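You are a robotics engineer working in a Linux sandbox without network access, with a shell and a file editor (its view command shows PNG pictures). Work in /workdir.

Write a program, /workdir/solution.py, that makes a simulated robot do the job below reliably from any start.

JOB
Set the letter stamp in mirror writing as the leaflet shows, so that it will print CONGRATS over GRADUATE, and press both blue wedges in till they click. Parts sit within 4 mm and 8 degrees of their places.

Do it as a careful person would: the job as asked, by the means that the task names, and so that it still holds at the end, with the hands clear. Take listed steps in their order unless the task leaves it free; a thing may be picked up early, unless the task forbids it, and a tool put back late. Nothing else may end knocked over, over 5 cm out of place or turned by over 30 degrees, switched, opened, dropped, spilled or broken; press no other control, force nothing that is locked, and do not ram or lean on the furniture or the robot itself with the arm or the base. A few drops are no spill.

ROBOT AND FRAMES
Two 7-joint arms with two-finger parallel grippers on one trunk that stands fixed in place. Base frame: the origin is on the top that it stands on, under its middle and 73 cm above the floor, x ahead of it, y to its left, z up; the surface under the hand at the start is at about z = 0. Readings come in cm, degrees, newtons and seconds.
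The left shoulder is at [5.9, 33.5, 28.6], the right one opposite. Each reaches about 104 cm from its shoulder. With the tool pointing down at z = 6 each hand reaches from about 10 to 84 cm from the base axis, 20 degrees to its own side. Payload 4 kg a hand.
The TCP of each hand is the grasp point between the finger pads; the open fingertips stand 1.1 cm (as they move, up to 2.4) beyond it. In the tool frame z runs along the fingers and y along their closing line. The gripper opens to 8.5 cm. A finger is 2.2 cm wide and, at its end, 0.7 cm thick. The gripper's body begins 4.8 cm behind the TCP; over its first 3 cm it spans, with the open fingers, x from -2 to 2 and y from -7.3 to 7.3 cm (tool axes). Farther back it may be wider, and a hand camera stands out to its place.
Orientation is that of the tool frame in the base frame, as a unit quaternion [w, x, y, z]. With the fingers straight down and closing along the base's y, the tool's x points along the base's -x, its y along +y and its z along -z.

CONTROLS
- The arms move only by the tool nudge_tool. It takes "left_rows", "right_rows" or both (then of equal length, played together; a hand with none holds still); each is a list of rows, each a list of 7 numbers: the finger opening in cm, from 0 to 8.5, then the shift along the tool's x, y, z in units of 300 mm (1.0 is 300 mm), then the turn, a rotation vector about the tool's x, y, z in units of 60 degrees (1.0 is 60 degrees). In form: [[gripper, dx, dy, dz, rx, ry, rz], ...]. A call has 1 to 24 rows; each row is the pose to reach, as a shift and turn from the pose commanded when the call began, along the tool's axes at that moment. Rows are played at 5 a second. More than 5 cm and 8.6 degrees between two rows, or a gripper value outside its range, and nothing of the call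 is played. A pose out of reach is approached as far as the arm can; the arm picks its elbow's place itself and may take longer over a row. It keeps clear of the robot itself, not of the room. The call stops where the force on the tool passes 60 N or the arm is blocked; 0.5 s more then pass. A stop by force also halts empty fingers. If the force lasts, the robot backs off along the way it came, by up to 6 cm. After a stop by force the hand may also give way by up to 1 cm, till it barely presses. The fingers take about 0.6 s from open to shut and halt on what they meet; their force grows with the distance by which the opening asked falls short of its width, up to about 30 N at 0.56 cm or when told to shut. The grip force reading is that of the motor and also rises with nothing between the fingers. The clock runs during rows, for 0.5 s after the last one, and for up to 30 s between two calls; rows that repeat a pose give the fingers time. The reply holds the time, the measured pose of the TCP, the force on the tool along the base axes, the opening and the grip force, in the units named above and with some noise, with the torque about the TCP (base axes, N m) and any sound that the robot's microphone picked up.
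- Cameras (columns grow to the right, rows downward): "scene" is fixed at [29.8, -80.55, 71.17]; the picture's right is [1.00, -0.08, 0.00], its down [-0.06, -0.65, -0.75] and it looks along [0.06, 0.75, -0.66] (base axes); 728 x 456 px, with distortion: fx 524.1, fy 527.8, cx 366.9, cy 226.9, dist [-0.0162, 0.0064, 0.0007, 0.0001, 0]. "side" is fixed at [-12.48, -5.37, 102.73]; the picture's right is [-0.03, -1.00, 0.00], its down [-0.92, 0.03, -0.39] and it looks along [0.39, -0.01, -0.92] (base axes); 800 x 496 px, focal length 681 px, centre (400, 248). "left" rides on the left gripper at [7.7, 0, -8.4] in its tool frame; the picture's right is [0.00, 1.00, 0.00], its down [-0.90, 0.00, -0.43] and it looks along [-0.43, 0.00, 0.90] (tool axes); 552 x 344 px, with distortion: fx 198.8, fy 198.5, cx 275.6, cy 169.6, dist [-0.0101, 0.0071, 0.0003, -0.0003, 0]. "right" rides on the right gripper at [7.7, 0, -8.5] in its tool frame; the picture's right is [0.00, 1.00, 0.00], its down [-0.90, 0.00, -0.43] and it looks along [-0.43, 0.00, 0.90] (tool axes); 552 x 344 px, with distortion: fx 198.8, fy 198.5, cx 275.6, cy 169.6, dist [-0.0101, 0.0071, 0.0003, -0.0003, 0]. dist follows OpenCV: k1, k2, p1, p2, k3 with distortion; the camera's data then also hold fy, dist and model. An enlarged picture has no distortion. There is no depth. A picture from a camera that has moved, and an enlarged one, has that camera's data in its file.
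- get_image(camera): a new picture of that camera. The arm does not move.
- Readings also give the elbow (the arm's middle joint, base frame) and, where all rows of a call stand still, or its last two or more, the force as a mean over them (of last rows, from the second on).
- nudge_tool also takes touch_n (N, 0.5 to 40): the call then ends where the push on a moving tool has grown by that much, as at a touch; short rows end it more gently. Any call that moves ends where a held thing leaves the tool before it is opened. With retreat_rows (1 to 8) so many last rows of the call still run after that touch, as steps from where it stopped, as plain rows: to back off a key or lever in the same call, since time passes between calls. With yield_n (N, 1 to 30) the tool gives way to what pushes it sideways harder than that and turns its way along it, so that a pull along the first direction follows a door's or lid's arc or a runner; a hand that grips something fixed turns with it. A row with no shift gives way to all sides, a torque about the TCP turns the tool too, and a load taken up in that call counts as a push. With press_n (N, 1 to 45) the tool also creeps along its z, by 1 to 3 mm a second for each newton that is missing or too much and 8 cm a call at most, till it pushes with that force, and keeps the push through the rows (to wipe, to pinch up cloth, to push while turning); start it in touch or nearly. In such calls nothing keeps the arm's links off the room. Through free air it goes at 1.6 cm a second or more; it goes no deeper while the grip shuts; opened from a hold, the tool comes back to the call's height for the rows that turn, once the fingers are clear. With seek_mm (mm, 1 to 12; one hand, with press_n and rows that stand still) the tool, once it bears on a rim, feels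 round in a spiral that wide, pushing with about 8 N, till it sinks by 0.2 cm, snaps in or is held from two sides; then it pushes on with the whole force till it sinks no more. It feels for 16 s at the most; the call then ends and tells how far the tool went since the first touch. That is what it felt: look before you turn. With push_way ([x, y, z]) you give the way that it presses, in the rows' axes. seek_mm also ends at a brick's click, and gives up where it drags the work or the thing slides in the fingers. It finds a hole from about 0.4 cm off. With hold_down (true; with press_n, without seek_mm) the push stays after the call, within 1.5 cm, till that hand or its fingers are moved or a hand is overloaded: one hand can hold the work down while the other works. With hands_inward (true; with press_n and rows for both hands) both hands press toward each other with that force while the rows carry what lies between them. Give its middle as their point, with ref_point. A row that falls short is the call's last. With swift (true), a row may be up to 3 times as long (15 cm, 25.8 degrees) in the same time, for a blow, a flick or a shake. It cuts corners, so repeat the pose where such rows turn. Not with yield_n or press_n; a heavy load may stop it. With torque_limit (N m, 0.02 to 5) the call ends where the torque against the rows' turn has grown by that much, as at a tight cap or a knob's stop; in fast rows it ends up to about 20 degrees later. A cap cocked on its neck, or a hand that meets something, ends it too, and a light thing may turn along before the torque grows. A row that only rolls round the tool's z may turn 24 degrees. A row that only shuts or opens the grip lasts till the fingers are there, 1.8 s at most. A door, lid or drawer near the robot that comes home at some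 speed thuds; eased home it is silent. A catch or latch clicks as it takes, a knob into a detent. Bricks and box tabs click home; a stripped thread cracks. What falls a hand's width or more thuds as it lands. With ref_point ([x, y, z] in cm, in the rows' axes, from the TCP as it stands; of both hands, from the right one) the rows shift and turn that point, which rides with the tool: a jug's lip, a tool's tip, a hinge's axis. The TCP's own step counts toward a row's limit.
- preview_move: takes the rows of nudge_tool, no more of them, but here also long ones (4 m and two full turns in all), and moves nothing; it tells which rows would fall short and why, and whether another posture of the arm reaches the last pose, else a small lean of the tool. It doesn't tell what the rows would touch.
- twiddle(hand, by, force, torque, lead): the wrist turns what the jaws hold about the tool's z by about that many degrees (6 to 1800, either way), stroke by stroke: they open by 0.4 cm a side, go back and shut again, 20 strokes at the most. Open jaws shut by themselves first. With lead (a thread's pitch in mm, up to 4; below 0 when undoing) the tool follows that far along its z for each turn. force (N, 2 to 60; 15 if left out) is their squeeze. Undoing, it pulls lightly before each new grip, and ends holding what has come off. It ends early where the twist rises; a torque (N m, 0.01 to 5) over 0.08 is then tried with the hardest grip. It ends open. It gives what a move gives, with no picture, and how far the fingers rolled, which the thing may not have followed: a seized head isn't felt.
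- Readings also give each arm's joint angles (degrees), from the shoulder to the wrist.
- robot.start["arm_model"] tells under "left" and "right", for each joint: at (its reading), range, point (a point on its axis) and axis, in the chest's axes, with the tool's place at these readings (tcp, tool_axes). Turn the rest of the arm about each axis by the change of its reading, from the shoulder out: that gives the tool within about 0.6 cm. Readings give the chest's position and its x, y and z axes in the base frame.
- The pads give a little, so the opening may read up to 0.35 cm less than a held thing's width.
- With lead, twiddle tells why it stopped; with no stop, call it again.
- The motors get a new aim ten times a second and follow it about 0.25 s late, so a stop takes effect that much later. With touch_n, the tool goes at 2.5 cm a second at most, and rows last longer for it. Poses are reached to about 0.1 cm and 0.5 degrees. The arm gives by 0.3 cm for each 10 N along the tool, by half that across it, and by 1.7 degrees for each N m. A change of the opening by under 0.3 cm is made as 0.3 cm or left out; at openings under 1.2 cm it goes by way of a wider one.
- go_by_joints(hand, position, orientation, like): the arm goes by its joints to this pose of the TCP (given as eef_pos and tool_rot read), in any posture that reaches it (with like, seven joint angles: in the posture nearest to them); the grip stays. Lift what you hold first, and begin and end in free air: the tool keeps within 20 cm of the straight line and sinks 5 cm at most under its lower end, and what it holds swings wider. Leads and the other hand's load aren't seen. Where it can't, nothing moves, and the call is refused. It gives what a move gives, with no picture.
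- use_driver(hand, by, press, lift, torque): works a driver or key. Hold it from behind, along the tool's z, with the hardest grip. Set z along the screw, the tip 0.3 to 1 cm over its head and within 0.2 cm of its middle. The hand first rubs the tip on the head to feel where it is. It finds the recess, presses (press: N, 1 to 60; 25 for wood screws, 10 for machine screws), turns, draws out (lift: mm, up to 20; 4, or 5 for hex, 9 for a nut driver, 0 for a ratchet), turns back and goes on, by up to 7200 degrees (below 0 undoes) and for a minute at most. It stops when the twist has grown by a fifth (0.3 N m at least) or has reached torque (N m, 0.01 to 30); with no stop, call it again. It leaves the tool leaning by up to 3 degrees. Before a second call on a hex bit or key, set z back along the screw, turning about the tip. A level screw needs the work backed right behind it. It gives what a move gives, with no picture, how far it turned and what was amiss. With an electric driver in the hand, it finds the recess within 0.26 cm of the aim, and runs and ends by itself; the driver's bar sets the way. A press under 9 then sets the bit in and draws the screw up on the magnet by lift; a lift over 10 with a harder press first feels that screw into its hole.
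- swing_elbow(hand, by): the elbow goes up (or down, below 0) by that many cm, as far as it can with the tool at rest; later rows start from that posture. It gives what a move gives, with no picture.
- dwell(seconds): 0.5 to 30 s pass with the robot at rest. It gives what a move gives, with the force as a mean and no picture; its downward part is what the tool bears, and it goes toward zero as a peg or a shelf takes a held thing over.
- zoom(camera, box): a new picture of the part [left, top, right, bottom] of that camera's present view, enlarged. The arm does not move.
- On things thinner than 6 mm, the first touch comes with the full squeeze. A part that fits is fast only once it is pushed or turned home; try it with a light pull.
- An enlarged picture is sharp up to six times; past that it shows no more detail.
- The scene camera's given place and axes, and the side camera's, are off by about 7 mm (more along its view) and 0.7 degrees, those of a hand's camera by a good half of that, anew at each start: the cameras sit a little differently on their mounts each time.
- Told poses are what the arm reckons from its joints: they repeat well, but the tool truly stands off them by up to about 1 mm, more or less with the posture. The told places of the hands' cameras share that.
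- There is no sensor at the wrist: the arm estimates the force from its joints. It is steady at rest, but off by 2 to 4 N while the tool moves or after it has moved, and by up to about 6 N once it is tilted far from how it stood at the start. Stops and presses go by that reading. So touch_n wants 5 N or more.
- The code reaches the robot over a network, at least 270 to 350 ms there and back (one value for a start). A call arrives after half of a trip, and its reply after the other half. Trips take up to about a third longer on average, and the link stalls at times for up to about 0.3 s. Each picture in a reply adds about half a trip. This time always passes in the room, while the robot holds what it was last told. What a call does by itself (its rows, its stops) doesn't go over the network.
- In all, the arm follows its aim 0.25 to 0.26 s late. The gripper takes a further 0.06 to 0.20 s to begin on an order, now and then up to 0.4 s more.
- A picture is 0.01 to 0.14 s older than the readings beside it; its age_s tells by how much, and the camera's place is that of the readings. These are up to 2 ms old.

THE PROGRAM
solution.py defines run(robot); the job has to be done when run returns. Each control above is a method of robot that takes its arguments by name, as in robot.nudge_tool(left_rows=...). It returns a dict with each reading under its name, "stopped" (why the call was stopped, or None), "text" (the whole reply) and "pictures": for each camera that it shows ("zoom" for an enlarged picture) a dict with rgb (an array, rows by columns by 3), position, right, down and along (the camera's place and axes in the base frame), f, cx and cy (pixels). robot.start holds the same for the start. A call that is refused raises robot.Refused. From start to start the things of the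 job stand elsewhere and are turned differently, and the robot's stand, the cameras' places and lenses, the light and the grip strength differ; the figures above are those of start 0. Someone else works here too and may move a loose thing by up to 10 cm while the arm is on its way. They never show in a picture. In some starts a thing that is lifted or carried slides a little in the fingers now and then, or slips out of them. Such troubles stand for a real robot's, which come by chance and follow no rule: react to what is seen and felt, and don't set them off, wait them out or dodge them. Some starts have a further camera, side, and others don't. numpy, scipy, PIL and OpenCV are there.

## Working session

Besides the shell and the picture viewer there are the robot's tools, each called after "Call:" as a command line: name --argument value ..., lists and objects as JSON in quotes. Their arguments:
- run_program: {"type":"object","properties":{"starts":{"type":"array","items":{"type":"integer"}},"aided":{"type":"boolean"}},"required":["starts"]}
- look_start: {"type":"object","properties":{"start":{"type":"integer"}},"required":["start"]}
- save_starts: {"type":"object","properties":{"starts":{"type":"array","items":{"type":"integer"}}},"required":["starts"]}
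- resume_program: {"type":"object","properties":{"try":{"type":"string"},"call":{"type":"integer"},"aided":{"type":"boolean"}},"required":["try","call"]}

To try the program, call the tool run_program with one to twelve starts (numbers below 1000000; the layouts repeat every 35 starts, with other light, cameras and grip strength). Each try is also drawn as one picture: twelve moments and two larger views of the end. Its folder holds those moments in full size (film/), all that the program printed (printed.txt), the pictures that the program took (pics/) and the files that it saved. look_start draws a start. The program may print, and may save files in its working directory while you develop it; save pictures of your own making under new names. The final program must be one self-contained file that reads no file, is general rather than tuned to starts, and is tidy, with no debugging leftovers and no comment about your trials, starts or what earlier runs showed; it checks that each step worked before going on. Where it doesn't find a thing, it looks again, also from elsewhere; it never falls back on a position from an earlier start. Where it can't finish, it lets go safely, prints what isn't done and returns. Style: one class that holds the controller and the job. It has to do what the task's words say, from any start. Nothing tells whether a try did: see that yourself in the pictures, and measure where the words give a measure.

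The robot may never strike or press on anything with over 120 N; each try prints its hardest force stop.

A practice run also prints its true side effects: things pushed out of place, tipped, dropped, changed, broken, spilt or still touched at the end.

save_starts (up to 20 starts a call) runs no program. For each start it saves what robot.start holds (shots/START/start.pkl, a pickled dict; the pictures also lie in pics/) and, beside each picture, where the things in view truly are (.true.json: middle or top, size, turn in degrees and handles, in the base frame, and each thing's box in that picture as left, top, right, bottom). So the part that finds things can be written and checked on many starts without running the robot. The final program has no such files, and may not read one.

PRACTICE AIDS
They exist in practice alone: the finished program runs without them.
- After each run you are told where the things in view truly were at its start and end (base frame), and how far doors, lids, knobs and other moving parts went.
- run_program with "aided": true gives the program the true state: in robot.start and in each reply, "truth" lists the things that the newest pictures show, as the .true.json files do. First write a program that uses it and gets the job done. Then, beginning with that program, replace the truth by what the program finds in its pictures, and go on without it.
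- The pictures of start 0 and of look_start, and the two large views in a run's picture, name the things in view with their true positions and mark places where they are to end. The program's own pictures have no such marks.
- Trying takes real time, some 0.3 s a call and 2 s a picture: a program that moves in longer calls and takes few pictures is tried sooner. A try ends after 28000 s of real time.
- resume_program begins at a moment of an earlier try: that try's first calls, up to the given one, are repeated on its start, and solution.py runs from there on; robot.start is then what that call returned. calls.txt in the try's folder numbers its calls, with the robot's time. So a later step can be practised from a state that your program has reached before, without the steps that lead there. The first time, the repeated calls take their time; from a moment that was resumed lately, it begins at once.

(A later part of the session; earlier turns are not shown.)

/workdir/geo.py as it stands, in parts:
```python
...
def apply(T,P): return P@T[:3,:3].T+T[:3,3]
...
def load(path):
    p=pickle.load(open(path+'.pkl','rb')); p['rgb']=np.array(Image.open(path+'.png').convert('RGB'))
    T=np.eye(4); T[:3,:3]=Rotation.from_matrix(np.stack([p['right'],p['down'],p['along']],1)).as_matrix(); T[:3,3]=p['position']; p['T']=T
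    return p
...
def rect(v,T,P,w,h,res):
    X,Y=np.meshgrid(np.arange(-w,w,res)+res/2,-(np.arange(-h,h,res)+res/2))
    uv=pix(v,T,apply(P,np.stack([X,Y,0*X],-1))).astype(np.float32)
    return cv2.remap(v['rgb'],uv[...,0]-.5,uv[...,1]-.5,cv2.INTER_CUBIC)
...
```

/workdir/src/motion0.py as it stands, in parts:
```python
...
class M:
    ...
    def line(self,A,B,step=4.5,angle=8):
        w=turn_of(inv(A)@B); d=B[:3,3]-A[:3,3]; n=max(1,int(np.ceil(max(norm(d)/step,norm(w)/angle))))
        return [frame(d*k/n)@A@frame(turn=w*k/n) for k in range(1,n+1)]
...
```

```bash
cd /workdir; ls; ls runs; cat src/motion0.py; cat geo.py
```

```text
ba0.py
ba1.py
ba1w.py
ba1w2.py
cal0.pkl
common.py
explore_base.py
geo.py
let0.py
let1.py
letters.pkl
mont.py
pics
runs
shots
solution.py
src
start0
v
002_start0
004_start3
005_start0
006_start0
007_start0
008_start1
008_start11
008_start20
008_start24
008_start26
008_start5
import numpy as np, cv2, time, pickle
from scipy.spatial.transform import Rotation
from numpy.linalg import inv, norm
from PIL import Image
SIDE={'left':1,'right':-1}
def frame(p=(0,0,0),turn=(0,0,0)):
    T=np.eye(4); T[:3,:3]=Rotation.from_rotvec(turn,degrees=True).as_matrix(); T[:3,3]=p; return T
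def turn_of(T): return Rotation.from_matrix(T[:3,:3]).as_rotvec(degrees=True)
def apply(T,P): return np.asarray(P,float)@T[:3,:3].T+T[:3,3]
DOWN=frame(turn=(0,180,0))
def upright(p,yaw): return frame(p,(0,0,yaw))@DOWN
class M:
    def __init__(self,robot):
        self.robot=robot; self.state=dict(robot.start)
        self.aim={h:self.pose(h) for h in SIDE}; self.opening={h:8.5 for h in SIDE}
        self.shoulder={h:np.array(robot.start['arm_model'][h]['point'][0][:2]) for h in SIDE}
        self.mount={h:inv(self.pose(h))@self.cam(robot.start['pictures'][h]) for h in SIDE}
    def cam(self,p):
        T=frame(p['position']); T[:3,:3]=Rotation.from_matrix(np.stack([p['right'],p['down'],p['along']],1)).as_matrix(); return T
    def pose(self,h):
        w,x,y,z=self.state[h+'_tool_rot']; return frame(self.state[h+'_eef_pos'],Rotation.from_quat([x,y,z,w]).as_rotvec(degrees=True))
    def rows(self,h,poses,base=None):
        base=inv(self.aim[h] if base is None else base)
        return [[float(v) for v in (self.opening[h],*((base@T)[:3,3]/30),*(turn_of(base@T)/60))] for T in poses]
    def line(self,A,B,step=4.5,angle=8):
        w=turn_of(inv(A)@B); d=B[:3,3]-A[:3,3]; n=max(1,int(np.ceil(max(norm(d)/step,norm(w)/angle))))
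        return [frame(d*k/n)@A@frame(turn=w*k/n) for k in range(1,n+1)]
    def play(self,h,poses,**kw):
        for i in range(0,len(poses),20):
            part=poses[i:i+20]; t=time.time()
            r=self.robot.nudge_tool(**{h+'_rows':self.rows(h,part)},**kw); self.state.update(r)
            e=inv(part[-1])@self.pose(h)
            ok=not r['stopped'] and norm(e[:3,3])<.4 and norm(turn_of(e))<1.5
            self.aim[h]=part[-1] if ok else self.pose(h)
            print('play',h,len(part),np.round(e[:3,3],2),np.round(turn_of(e),1),r['stopped'],r[h+'_wrist_force'],r[h+'_grip_width'],r[h+'_joint angles'],'%.1fs'%(time.time()-t))
            if not ok: return False
        return True
    def move(self,h,T,step=4.5,**kw): return self.play(h,self.line(self.aim[h],T,step),**kw)
    def polar(self,h,T):
        d=T[:2,3]-self.shoulder[h]; heading=np.degrees(np.arctan2(d[1],d[0]))
        L=frame(turn=(0,0,-heading))@T
        axis=np.cross([0,0,-1],L[:3,2]); lean=axis/max(norm(axis),1e-9)*np.degrees(np.arccos(np.clip(-L[2,2],-1,1)))
        x=(frame(turn=-lean)@L)[:3,0]
        return np.array([norm(d),heading,T[2,3],(SIDE[h]*np.degrees(np.arctan2(-x[1],-x[0])))%360,lean[0],lean[1]])
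    def unpolar(self,h,c):
        return frame((*self.shoulder[h],0),(0,0,c[1]))@frame((c[0],0,c[2]),(c[4],c[5],0))@upright((0,0,0),SIDE[h]*c[3])
    def here(self,h):
        c=self.polar(h,self.aim[h]); c[3]+=360*np.round((180-self.state[h+'_joint angles'][6]-c[3])/360); return c
    def sweep(self,h,cs):
        out=[self.unpolar(h,cs[0])]
        for a,b in zip(cs,cs[1:]):
            d=b-a; n=max(1,int(np.ceil(max(norm([d[0],np.radians(d[1])*max(a[0],b[0]),d[2]])/4.5,(abs(d[1]+SIDE[h]*d[3])+norm(d[4:]))/8))))
            for k in range(1,n+1): out+=self.line(out[-1],self.unpolar(h,a+d*k/n),4.9,8.5)
        return out[1:]
    def travel(self,h,T): return self.play(h,self.sweep(h,[self.here(h),self.polar(h,T)]))
    def zoom(self,h,box,name=None):
        p=self.robot.zoom(camera=h,box=[int(b) for b in box])['pictures']['zoom']
        if name:
            Image.fromarray(p['rgb']).save(name+'.png'); q=dict(p); del q['rgb']; q['hand']=h; q['tools']={k:self.pose(k) for k in SIDE}; q['mount']=self.mount[h]; q['opening']=self.state[h+'_grip_width']; pickle.dump(q,open(name+'.pkl','wb'))
        return p
    def zoom_at(self,h,P,k,name=None):
        q=apply(inv(self.pose(h)@self.mount[h]),P); u,v=q[:2]/q[2]*198.8+[275.6,169.6]
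        w,hh=552/k,344/k; l=np.clip(u-w/2,0,552-w); t=np.clip(v-hh/2,0,344-hh)
        return self.zoom(h,[l,t,l+w,t+hh],name)
import numpy as np, cv2, pickle
from scipy.spatial.transform import Rotation
from scipy.optimize import least_squares
from scipy.ndimage import map_coordinates
from PIL import Image
def frame(p=(0,0,0),turn=(0,0,0)):
    T=np.eye(4); T[:3,:3]=Rotation.from_rotvec(turn,degrees=True).as_matrix(); T[:3,3]=p; return T
def step(v): return frame(v[:3],v[3:6])
def apply(T,P): return P@T[:3,:3].T+T[:3,3]
inv=np.linalg.inv
def load(path):
    p=pickle.load(open(path+'.pkl','rb')); p['rgb']=np.array(Image.open(path+'.png').convert('RGB'))
    T=np.eye(4); T[:3,:3]=Rotation.from_matrix(np.stack([p['right'],p['down'],p['along']],1)).as_matrix(); T[:3,3]=p['position']; p['T']=T
    return p
def pix(v,T,P):
    q=apply(inv(T),P); return q[...,:2]/q[...,2:]*v['f']+[v['cx'],v['cy']]
def samp(img,uv): return map_coordinates(img,[uv[...,1]-.5,uv[...,0]-.5],order=1,mode='constant',cval=np.nan)
def rect(v,T,P,w,h,res):
    X,Y=np.meshgrid(np.arange(-w,w,res)+res/2,-(np.arange(-h,h,res)+res/2))
    uv=pix(v,T,apply(P,np.stack([X,Y,0*X],-1))).astype(np.float32)
    return cv2.remap(v['rgb'],uv[...,0]-.5,uv[...,1]-.5,cv2.INTER_CUBIC)
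def seg(a,b,n,sp=0.25,trim=0.1):
    a=np.array(a,float); b=np.array(b,float); L=np.linalg.norm(b-a); k=max(2,int(L/sp))
    t=np.linspace(trim/L,1-trim/L,k)[:,None]
    return np.hstack([a+(b-a)*t,np.tile((b-a)/L,(k,1)),np.tile(n,(k,1))])
def find_edges(v,T,img,E,reach,sigma=0.8):
    P,t,n=E[:,:3],E[:,3:6],E[:,6:9]
    u=pix(v,T,P); tt=pix(v,T,P+0.01*t)-u; nn=np.stack([-tt[:,1],tt[:,0]],1); nn/=np.linalg.norm(nn,axis=1,keepdims=True)
    nn*=np.sign(np.sum(nn*(pix(v,T,P+0.01*n)-u),1))[:,None]
    tt/=np.linalg.norm(tt,axis=1,keepdims=True)
    s=np.arange(-reach-1,reach+1.01,0.5)
    prof=np.mean([samp(img,u[:,None]+nn[:,None]*s[None,:,None]+k*tt[:,None]) for k in (-1.5,0,1.5)],0)
    g=prof[:,:-2]-prof[:,2:]; ok=np.isfinite(g).all(1); g=np.nan_to_num(g)
    i=np.argmax(g[:,1:-1],1)+1; r=np.arange(len(g)); a,b,c=g[r,i-1],g[r,i],g[r,i+1]
    off=s[i+1]+0.5*np.clip(0.5*(a-c)/np.minimum(a-2*b+c,-1e-9),-1,1)
    return u+nn*off[:,None],nn,np.where(ok,b,0)
from scipy.spatial import ConvexHull
def silhouette(verts,r,eye,sp=0.12):
    d=verts-eye; a=d.mean(0); a/=np.linalg.norm(a); u=np.cross(a,[0.3,0.5,0.1]); u/=np.linalg.norm(u); w=np.cross(a,u)
    h=ConvexHull(np.stack([d@u,d@w],1)/(d@a)[:,None]).vertices
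    E=[]
    for i,j in zip(h,np.roll(h,-1)):
        n=np.cross(d[i],d[j]); n/=np.linalg.norm(n); n*=np.sign(n@(verts[i]-verts.mean(0)))
        if np.linalg.norm(verts[i]-verts[j])>0.25: E.append((i,j,n))
    return E
def sil_pts(verts,r,S,k=12):
    return np.vstack([np.hstack([verts[i]+r*n+(verts[j]-verts[i])*np.linspace(.1,.9,k)[:,None],np.tile((verts[j]-verts[i])/np.linalg.norm(verts[j]-verts[i]),(k,1)),np.tile(n,(k,1))]) for i,j,n in S])
def world(H,E): return np.hstack([apply(H,E[:,:3]),E[:,3:6]@H[:3,:3].T,E[:,6:]@H[:3,:3].T])
```

```bash
cd /workdir; cat common.py; cat mont.py; sed -n '/^def run/,$p' solution.py; ls runs/008_start1 runs/008_start24 | head -120
```

```text
import json, pickle, numpy as np
def truth(s):
    names={}
    for c in ['side','scene','left','right']:
        try: d=json.load(open(f'/workdir/shots/{s}/pics/000_{c}.true.json'))
        except: continue
        for t in d['things']: names[(t['name'],tuple(t['centre']))]=t
    return list(names.values())
def start(s):
    return pickle.load(open(f'/workdir/shots/{s}/start.pkl','rb'))
import cv2
def proj(p,P):
    d=np.asarray(P,float)-p['position']; z=d@p['along']; x=d@p['right']/z; y=d@p['down']/z
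    if 'dist' in p:
        k1,k2,p1,p2,k3=p['dist']; r2=x*x+y*y; k=1+k1*r2+k2*r2*r2+k3*r2**3
        x,y=x*k+2*p1*x*y+p2*(r2+2*x*x), y*k+p1*(r2+2*y*y)+2*p2*x*y
    u=p['f']*x+p['cx']; v=p.get('fy',p['f'])*y+p['cy']
    return np.stack([np.where(z>0,u,-1e4),np.where(z>0,v,-1e4)],-1)
def ortho(p,z=0,x0=75,x1=-10,y0=70,y1=-70,res=0.25):
    X,Y=np.meshgrid(np.arange(x0,x1,-res),np.arange(y0,y1,-res),indexing='ij')
    uv=proj(p,np.stack([X,Y,X*0+z],-1)).astype(np.float32)
    return cv2.remap(p['rgb'],uv[...,0]-.5,uv[...,1]-.5,cv2.INTER_LINEAR)
import sys
from PIL import Image, ImageDraw
def mont(files,out,cols=3,w=552):
    ims=[Image.open(f).convert('RGB') for f in files]
    ims=[im.resize((w,int(im.height*w/im.width)),Image.LANCZOS) for im in ims]
    h=max(im.height for im in ims)
    W=Image.new('RGB',(w*cols,h*((len(ims)+cols-1)//cols)))
    for i,im in enumerate(ims):
        ImageDraw.Draw(im).text((4,2),files[i].split('/')[-1][:-4],fill='yellow',font_size=14)
        W.paste(im,((i%cols)*w,(i//cols)*h))
    W.save(out)
if __name__=='__main__':
    mont(sys.argv[4:],sys.argv[1],int(sys.argv[2]),int(sys.argv[3]))
def run(robot):
    m=M(robot)
    for h,s in SIDE.items():
        T=m.aim[h].copy(); T[0,3]=min(T[0,3],38); T[2,3]=max(T[2,3],28); m.move(h,T)
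        m.travel(h,upright((33,40*s,28),90*s))
    for h,s in SIDE.items():
        m.zoom(h,[0,0,552,344],h+'0')
        m.travel(h,upright((33,12*s,28),90*s))
        m.zoom(h,[0,0,552,344],h+'1')
        for i,t in enumerate(robot.start['truth'] if isinstance(robot.start['truth'],list) else robot.start['truth']['things']):
            if -5<t['centre'][1]*s<30: m.zoom_at(h,t['centre'],6 if 'tile' in t['name'] else 2.5,h+'1_%d'%i)
        m.travel(h,upright((22,58*s,25),177*s))
    pickle.dump(robot.start['truth'],open('truth.pkl','wb'))
    m.travel('left',upright((38,14,18),0))
    m.opening['left']=3.3; m.play('left',[m.aim['left']]*4)
    m.travel('right',upright((38,-14,20),90))
    m.travel('right',upright((38,-14,20),90)@frame(turn=(0,-62,0)))
    m.zoom_at('right',(38,14,28),1.6,'side0')
    m.travel('left',upright((38,14,18),90))
    m.zoom_at('right',(38,14,28),1.6,'side1')
    for k in (1,2,3):
        t=time.time()
        print(robot.preview_move(left_rows=m.rows('left',[m.aim['left']@frame(turn=(0,0,-a)) for a in np.linspace(0,120*k,12)]))['text'],time.time()-t)
runs/008_start1:
calls.txt
film
film.png
left0.pkl
left0.png
left1.pkl
left1.png
left1_0.pkl
left1_0.png
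left1_1.pkl
left1_1.png
left1_11.pkl
left1_11.png
left1_13.pkl
left1_13.png
left1_14.pkl
left1_14.png
left1_15.pkl
left1_15.png
left1_2.pkl
left1_2.png
left1_3.pkl
left1_3.png
pics
printed.txt
right0.pkl
right0.png
right1.pkl
right1.png
right1_0.pkl
right1_0.png
right1_1.pkl
right1_1.png
right1_10.pkl
right1_10.png
right1_11.pkl
right1_11.png
right1_13.pkl
right1_13.png
right1_4.pkl
right1_4.png
right1_5.pkl
right1_5.png
right1_6.pkl
right1_6.png
right1_7.pkl
right1_7.png
right1_8.pkl
right1_8.png
right1_9.pkl
right1_9.png
side0.pkl
side0.png
side1.pkl
side1.png
solution.py
truth.pkl

runs/008_start24:
calls.txt
film
film.png
left0.pkl
left0.png
left1.pkl
left1.png
left1_1.pkl
left1_1.png
left1_13.pkl
left1_13.png
left1_15.pkl
left1_15.png
left1_3.pkl
left1_3.png
pics
printed.txt
right0.pkl
right0.png
right1.pkl
right1.png
right1_0.pkl
right1_0.png
right1_12.pkl
right1_12.png
right1_14.pkl
right1_14.png
right1_2.pkl
right1_2.png
right1_4.pkl
right1_4.png
right1_6.pkl
right1_6.png
right1_8.pkl
right1_8.png
side0.pkl
side0.png
side1.pkl
side1.png
solution.py
truth.pkl
```

```bash
cd /workdir; python3 mont.py v/a.png 4 480 $(for s in 1 5 11 20 24 26; do for n in left0 left1 right1 right0; do echo runs/008_start$s/$n.png; done; done); python3 -c "
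from PIL import Image
print(Image.open('runs/008_start1/left0.png').size, Image.open('runs/008_start1/left1_1.png').size)"
```

```text
(552, 347) (552, 347)
```

View /workdir/v/a.png

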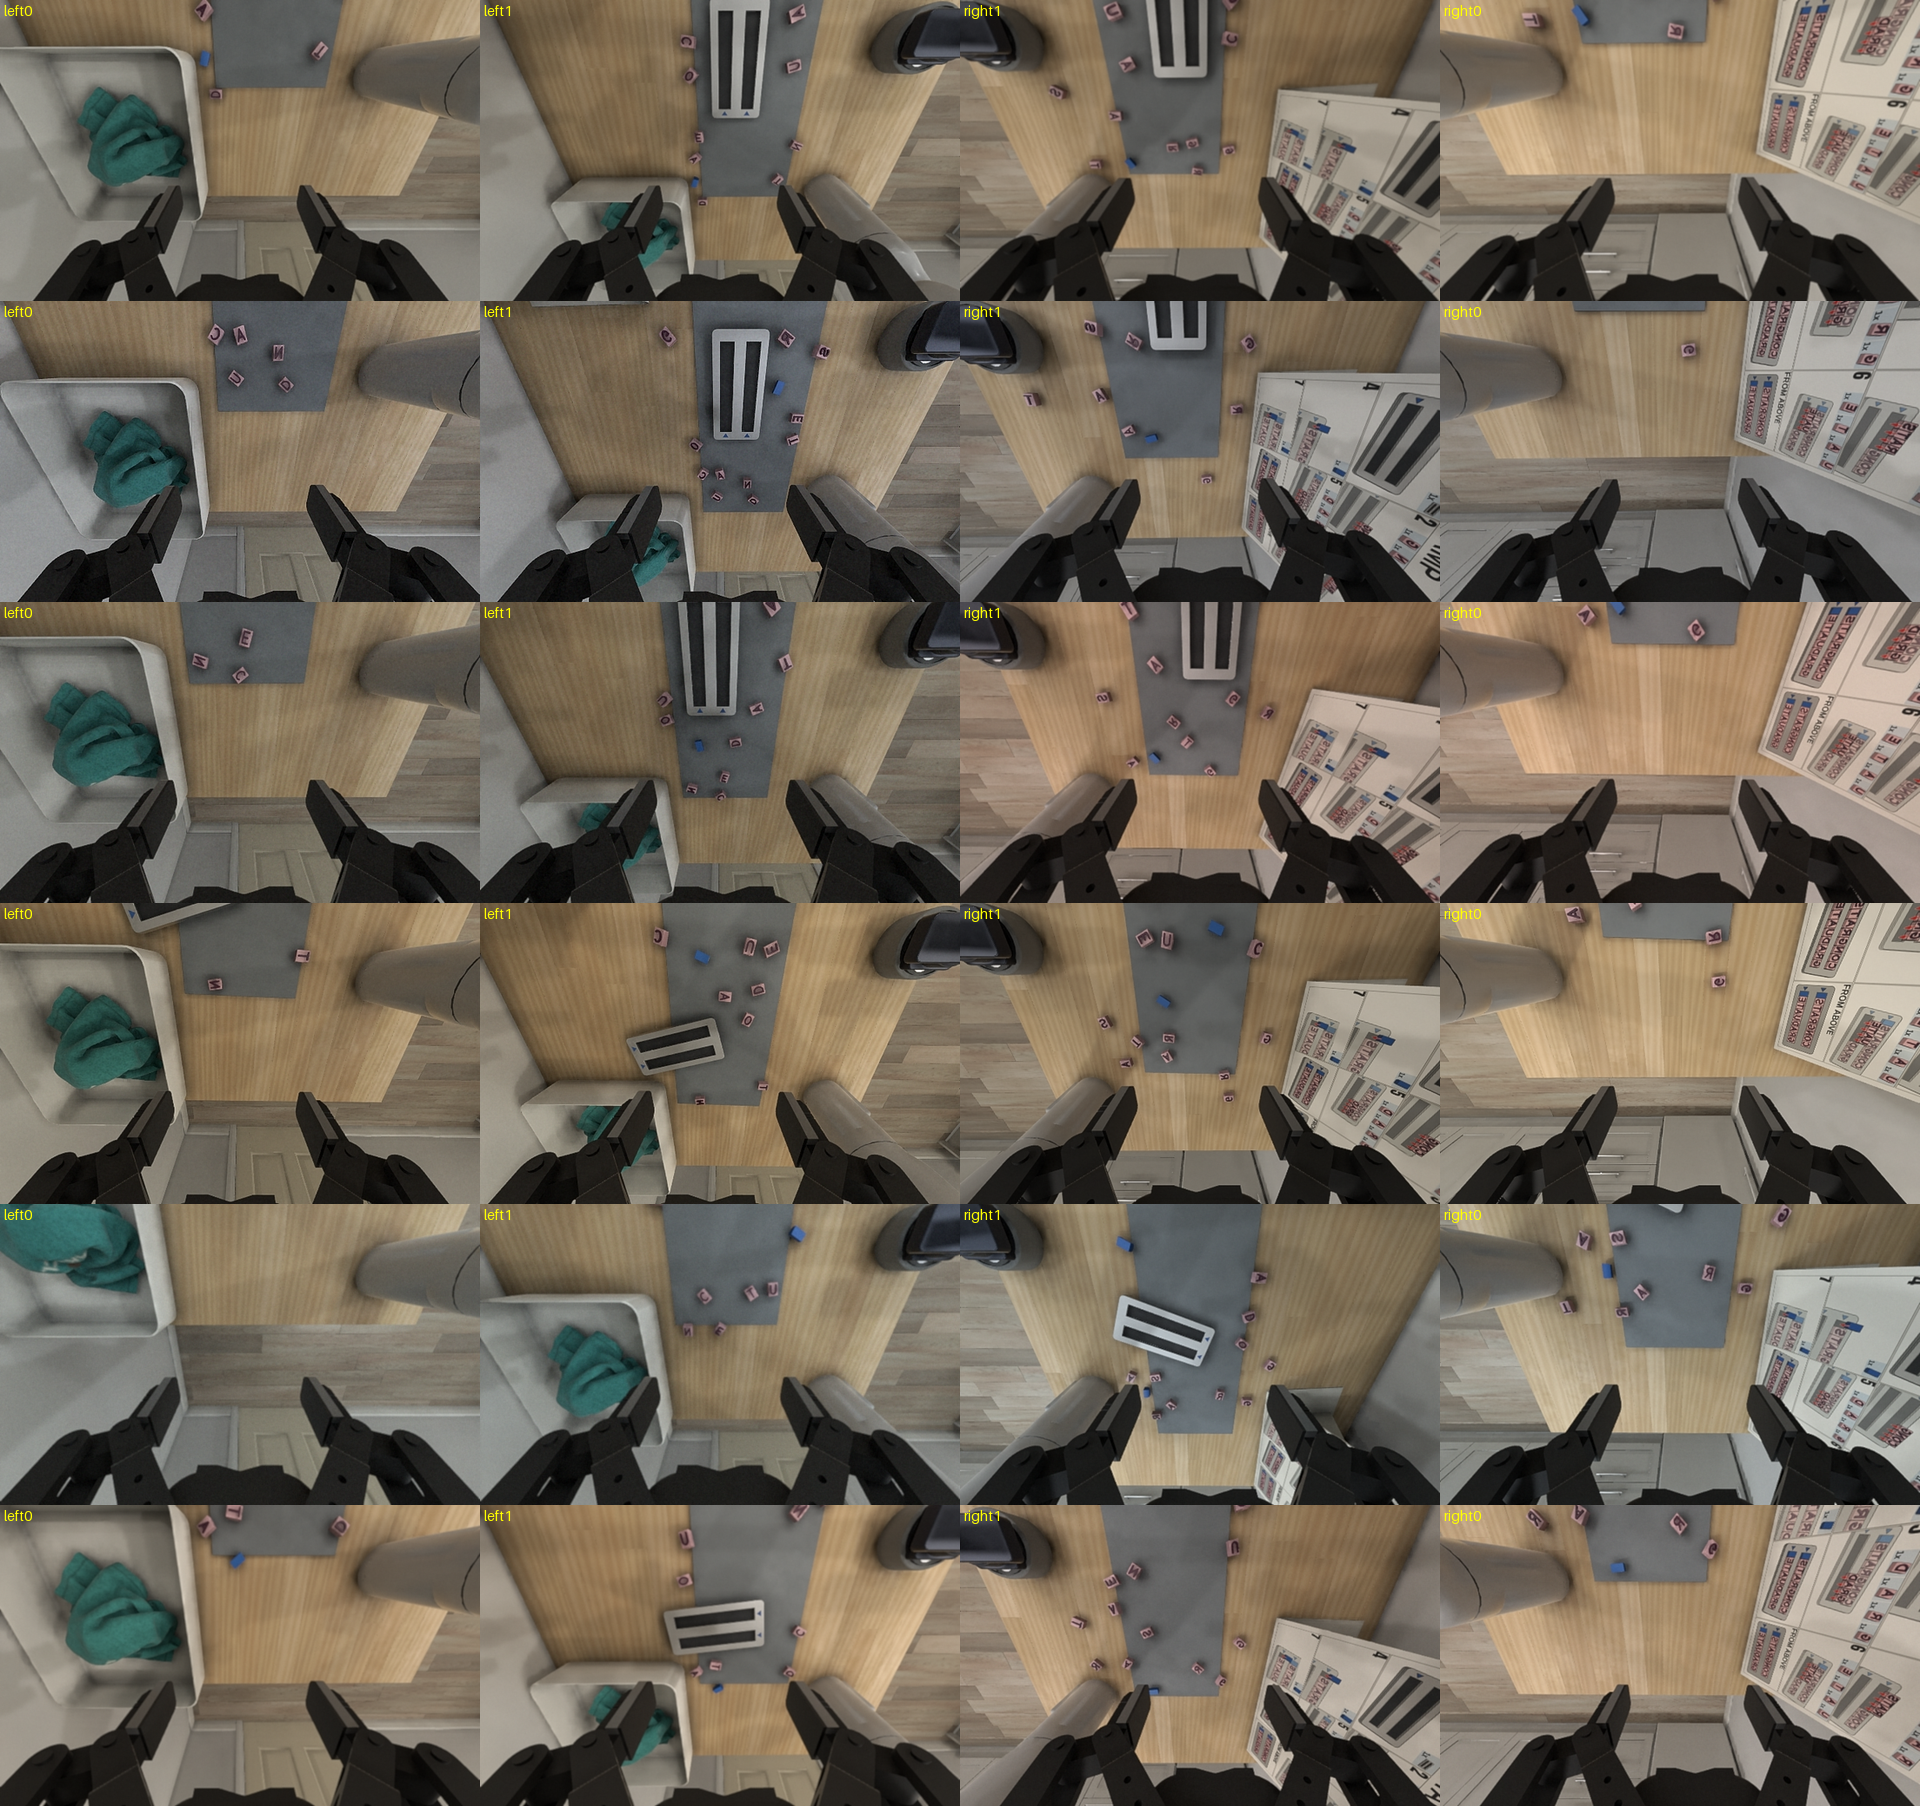

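```bash
cd /workdir; python3 mont.py v/a.png 2 900 runs/008_start5/side0.png runs/008_start5/side1.png runs/008_start11/side0.png runs/008_start11/side1.png; python3 mont.py v/b.png 6 300 runs/008_start{1,24}/*1_*.png
```

```text
(no output)
```

View /workdir/v/a.png

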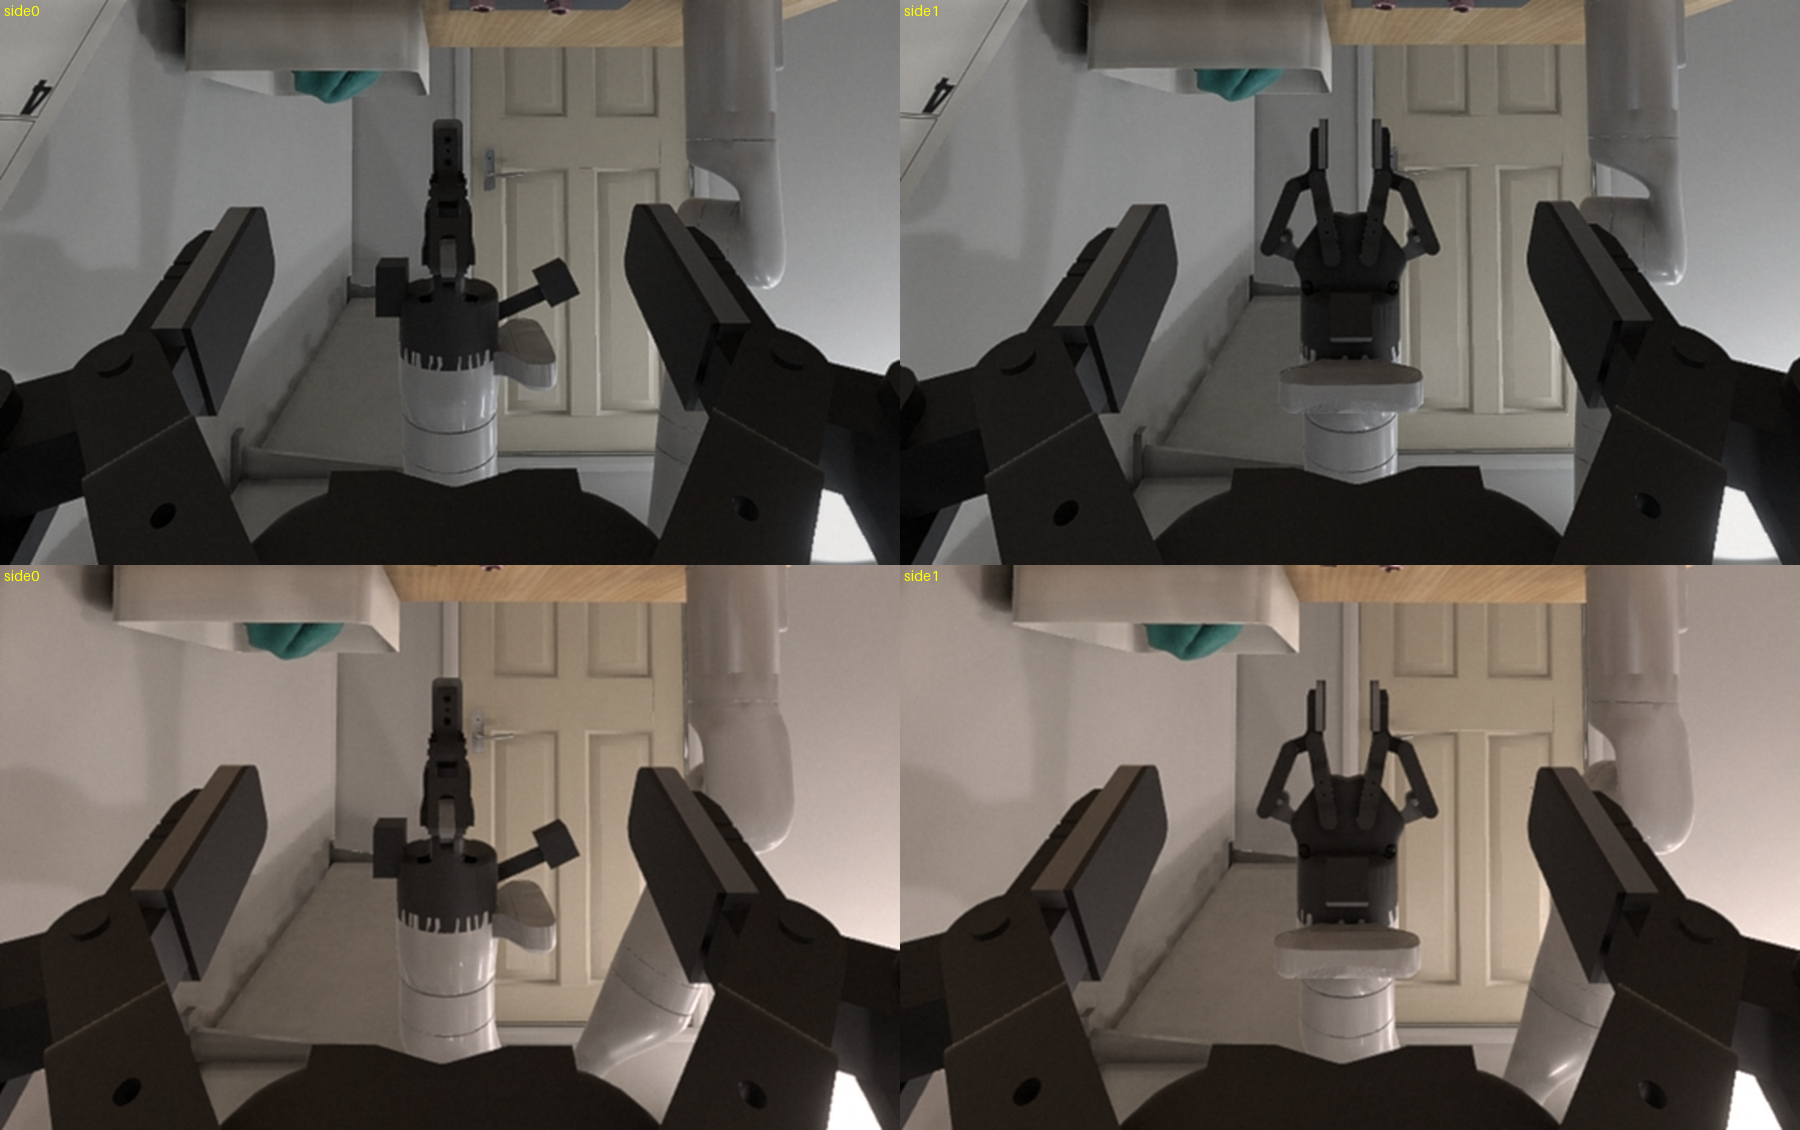

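View /workdir/v/b.png

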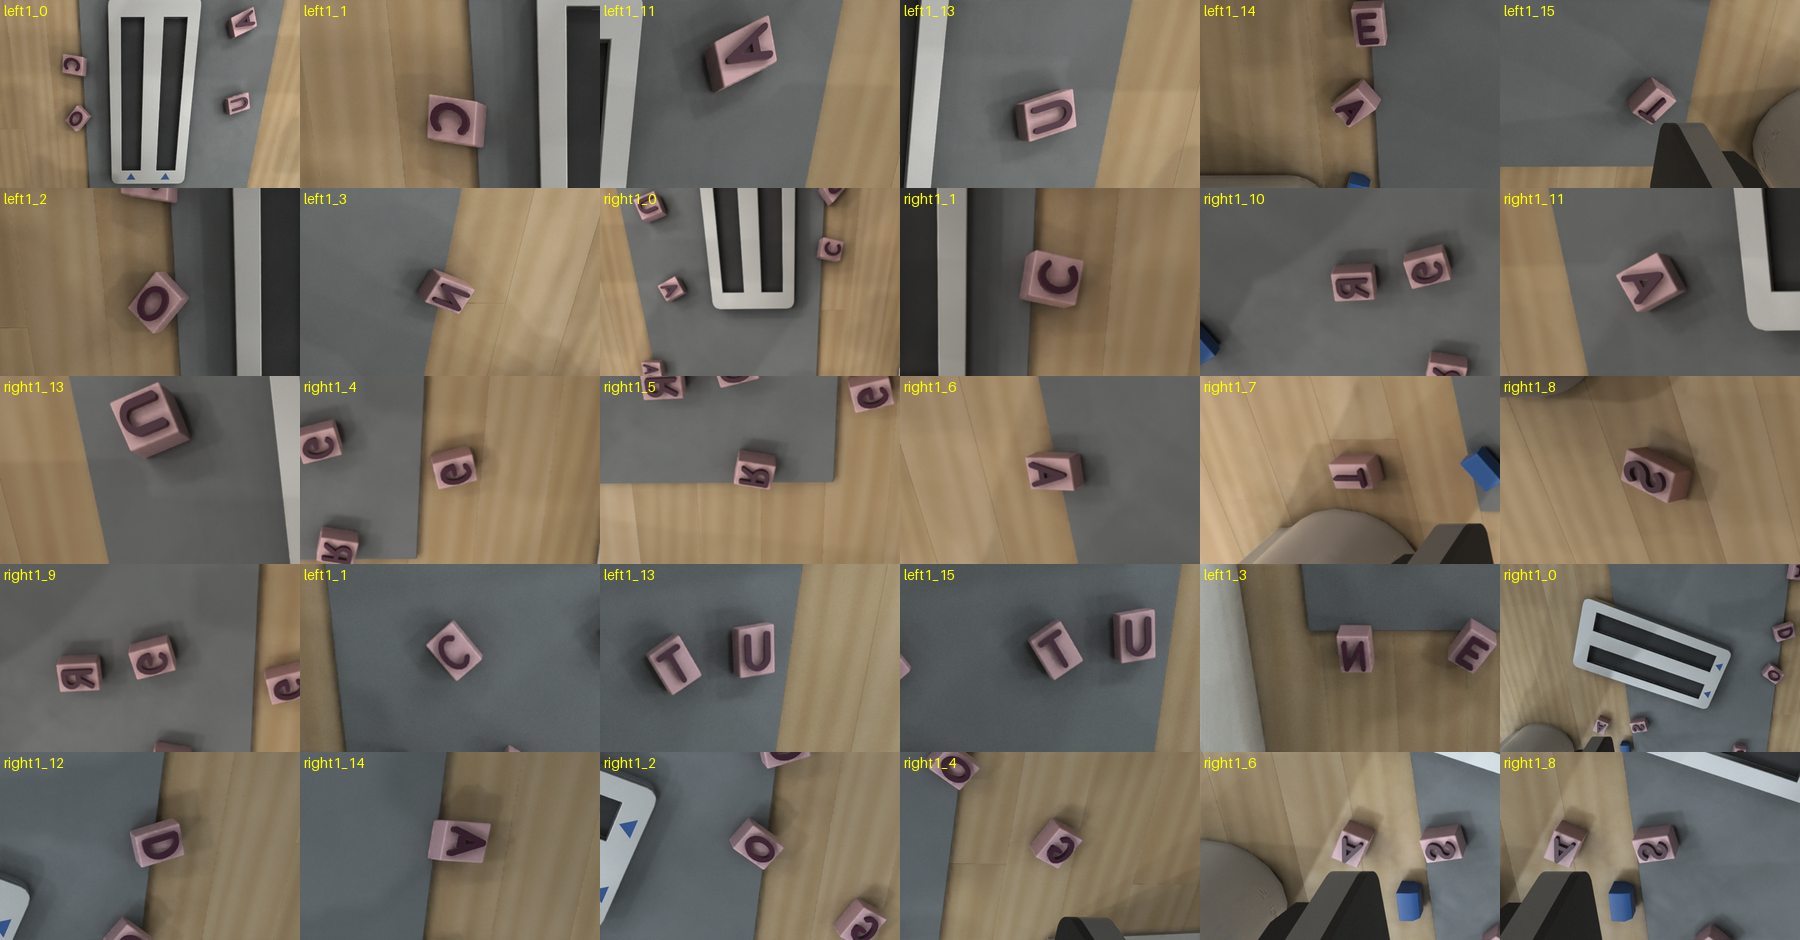

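```bash
cd /workdir; cat > hand0.py <<'E'
from geo import *
from PIL import ImageDraw
out=[]
for n,R in (('side0',(90,0,0)),('side1',None)):
    v=load('runs/008_start11/'+n); H=v['tools']['left']
    P=H.copy()
    if n=='side0': P[:3,:3]=np.stack([H[:3,0],-H[:3,2],H[:3,1]],1)
    else: P[:3,:3]=np.stack([H[:3,1],-H[:3,2],-H[:3,0]],1)
    P[:3,3]=apply(H,np.array([0,0,-10.]))
    im=Image.fromarray(np.clip(rect(v,v['T'],P,12,14,0.03).astype(float)**0.7*255**.3*1.2,0,255).astype(np.uint8)); d=ImageDraw.Draw(im)
    for x in range(-12,13,2): d.line([(x+12)/.03,0,(x+12)/.03,im.height],fill=(255,255,0) if x else (255,0,0)); d.text(((x+12)/.03+2,0),str(x),fill='red',font_size=16)
    for z in range(-4,25,2): y=(24-z)/.03; d.line([0,y,im.width,y],fill=(0,255,255) if z else (255,0,0)); d.text((0,y),str(z),fill='red',font_size=16)
    out.append(np.array(im))
Image.fromarray(np.hstack(out)).save('v/a.png')
E
python3 hand0.py
```

```text
(no output)
```

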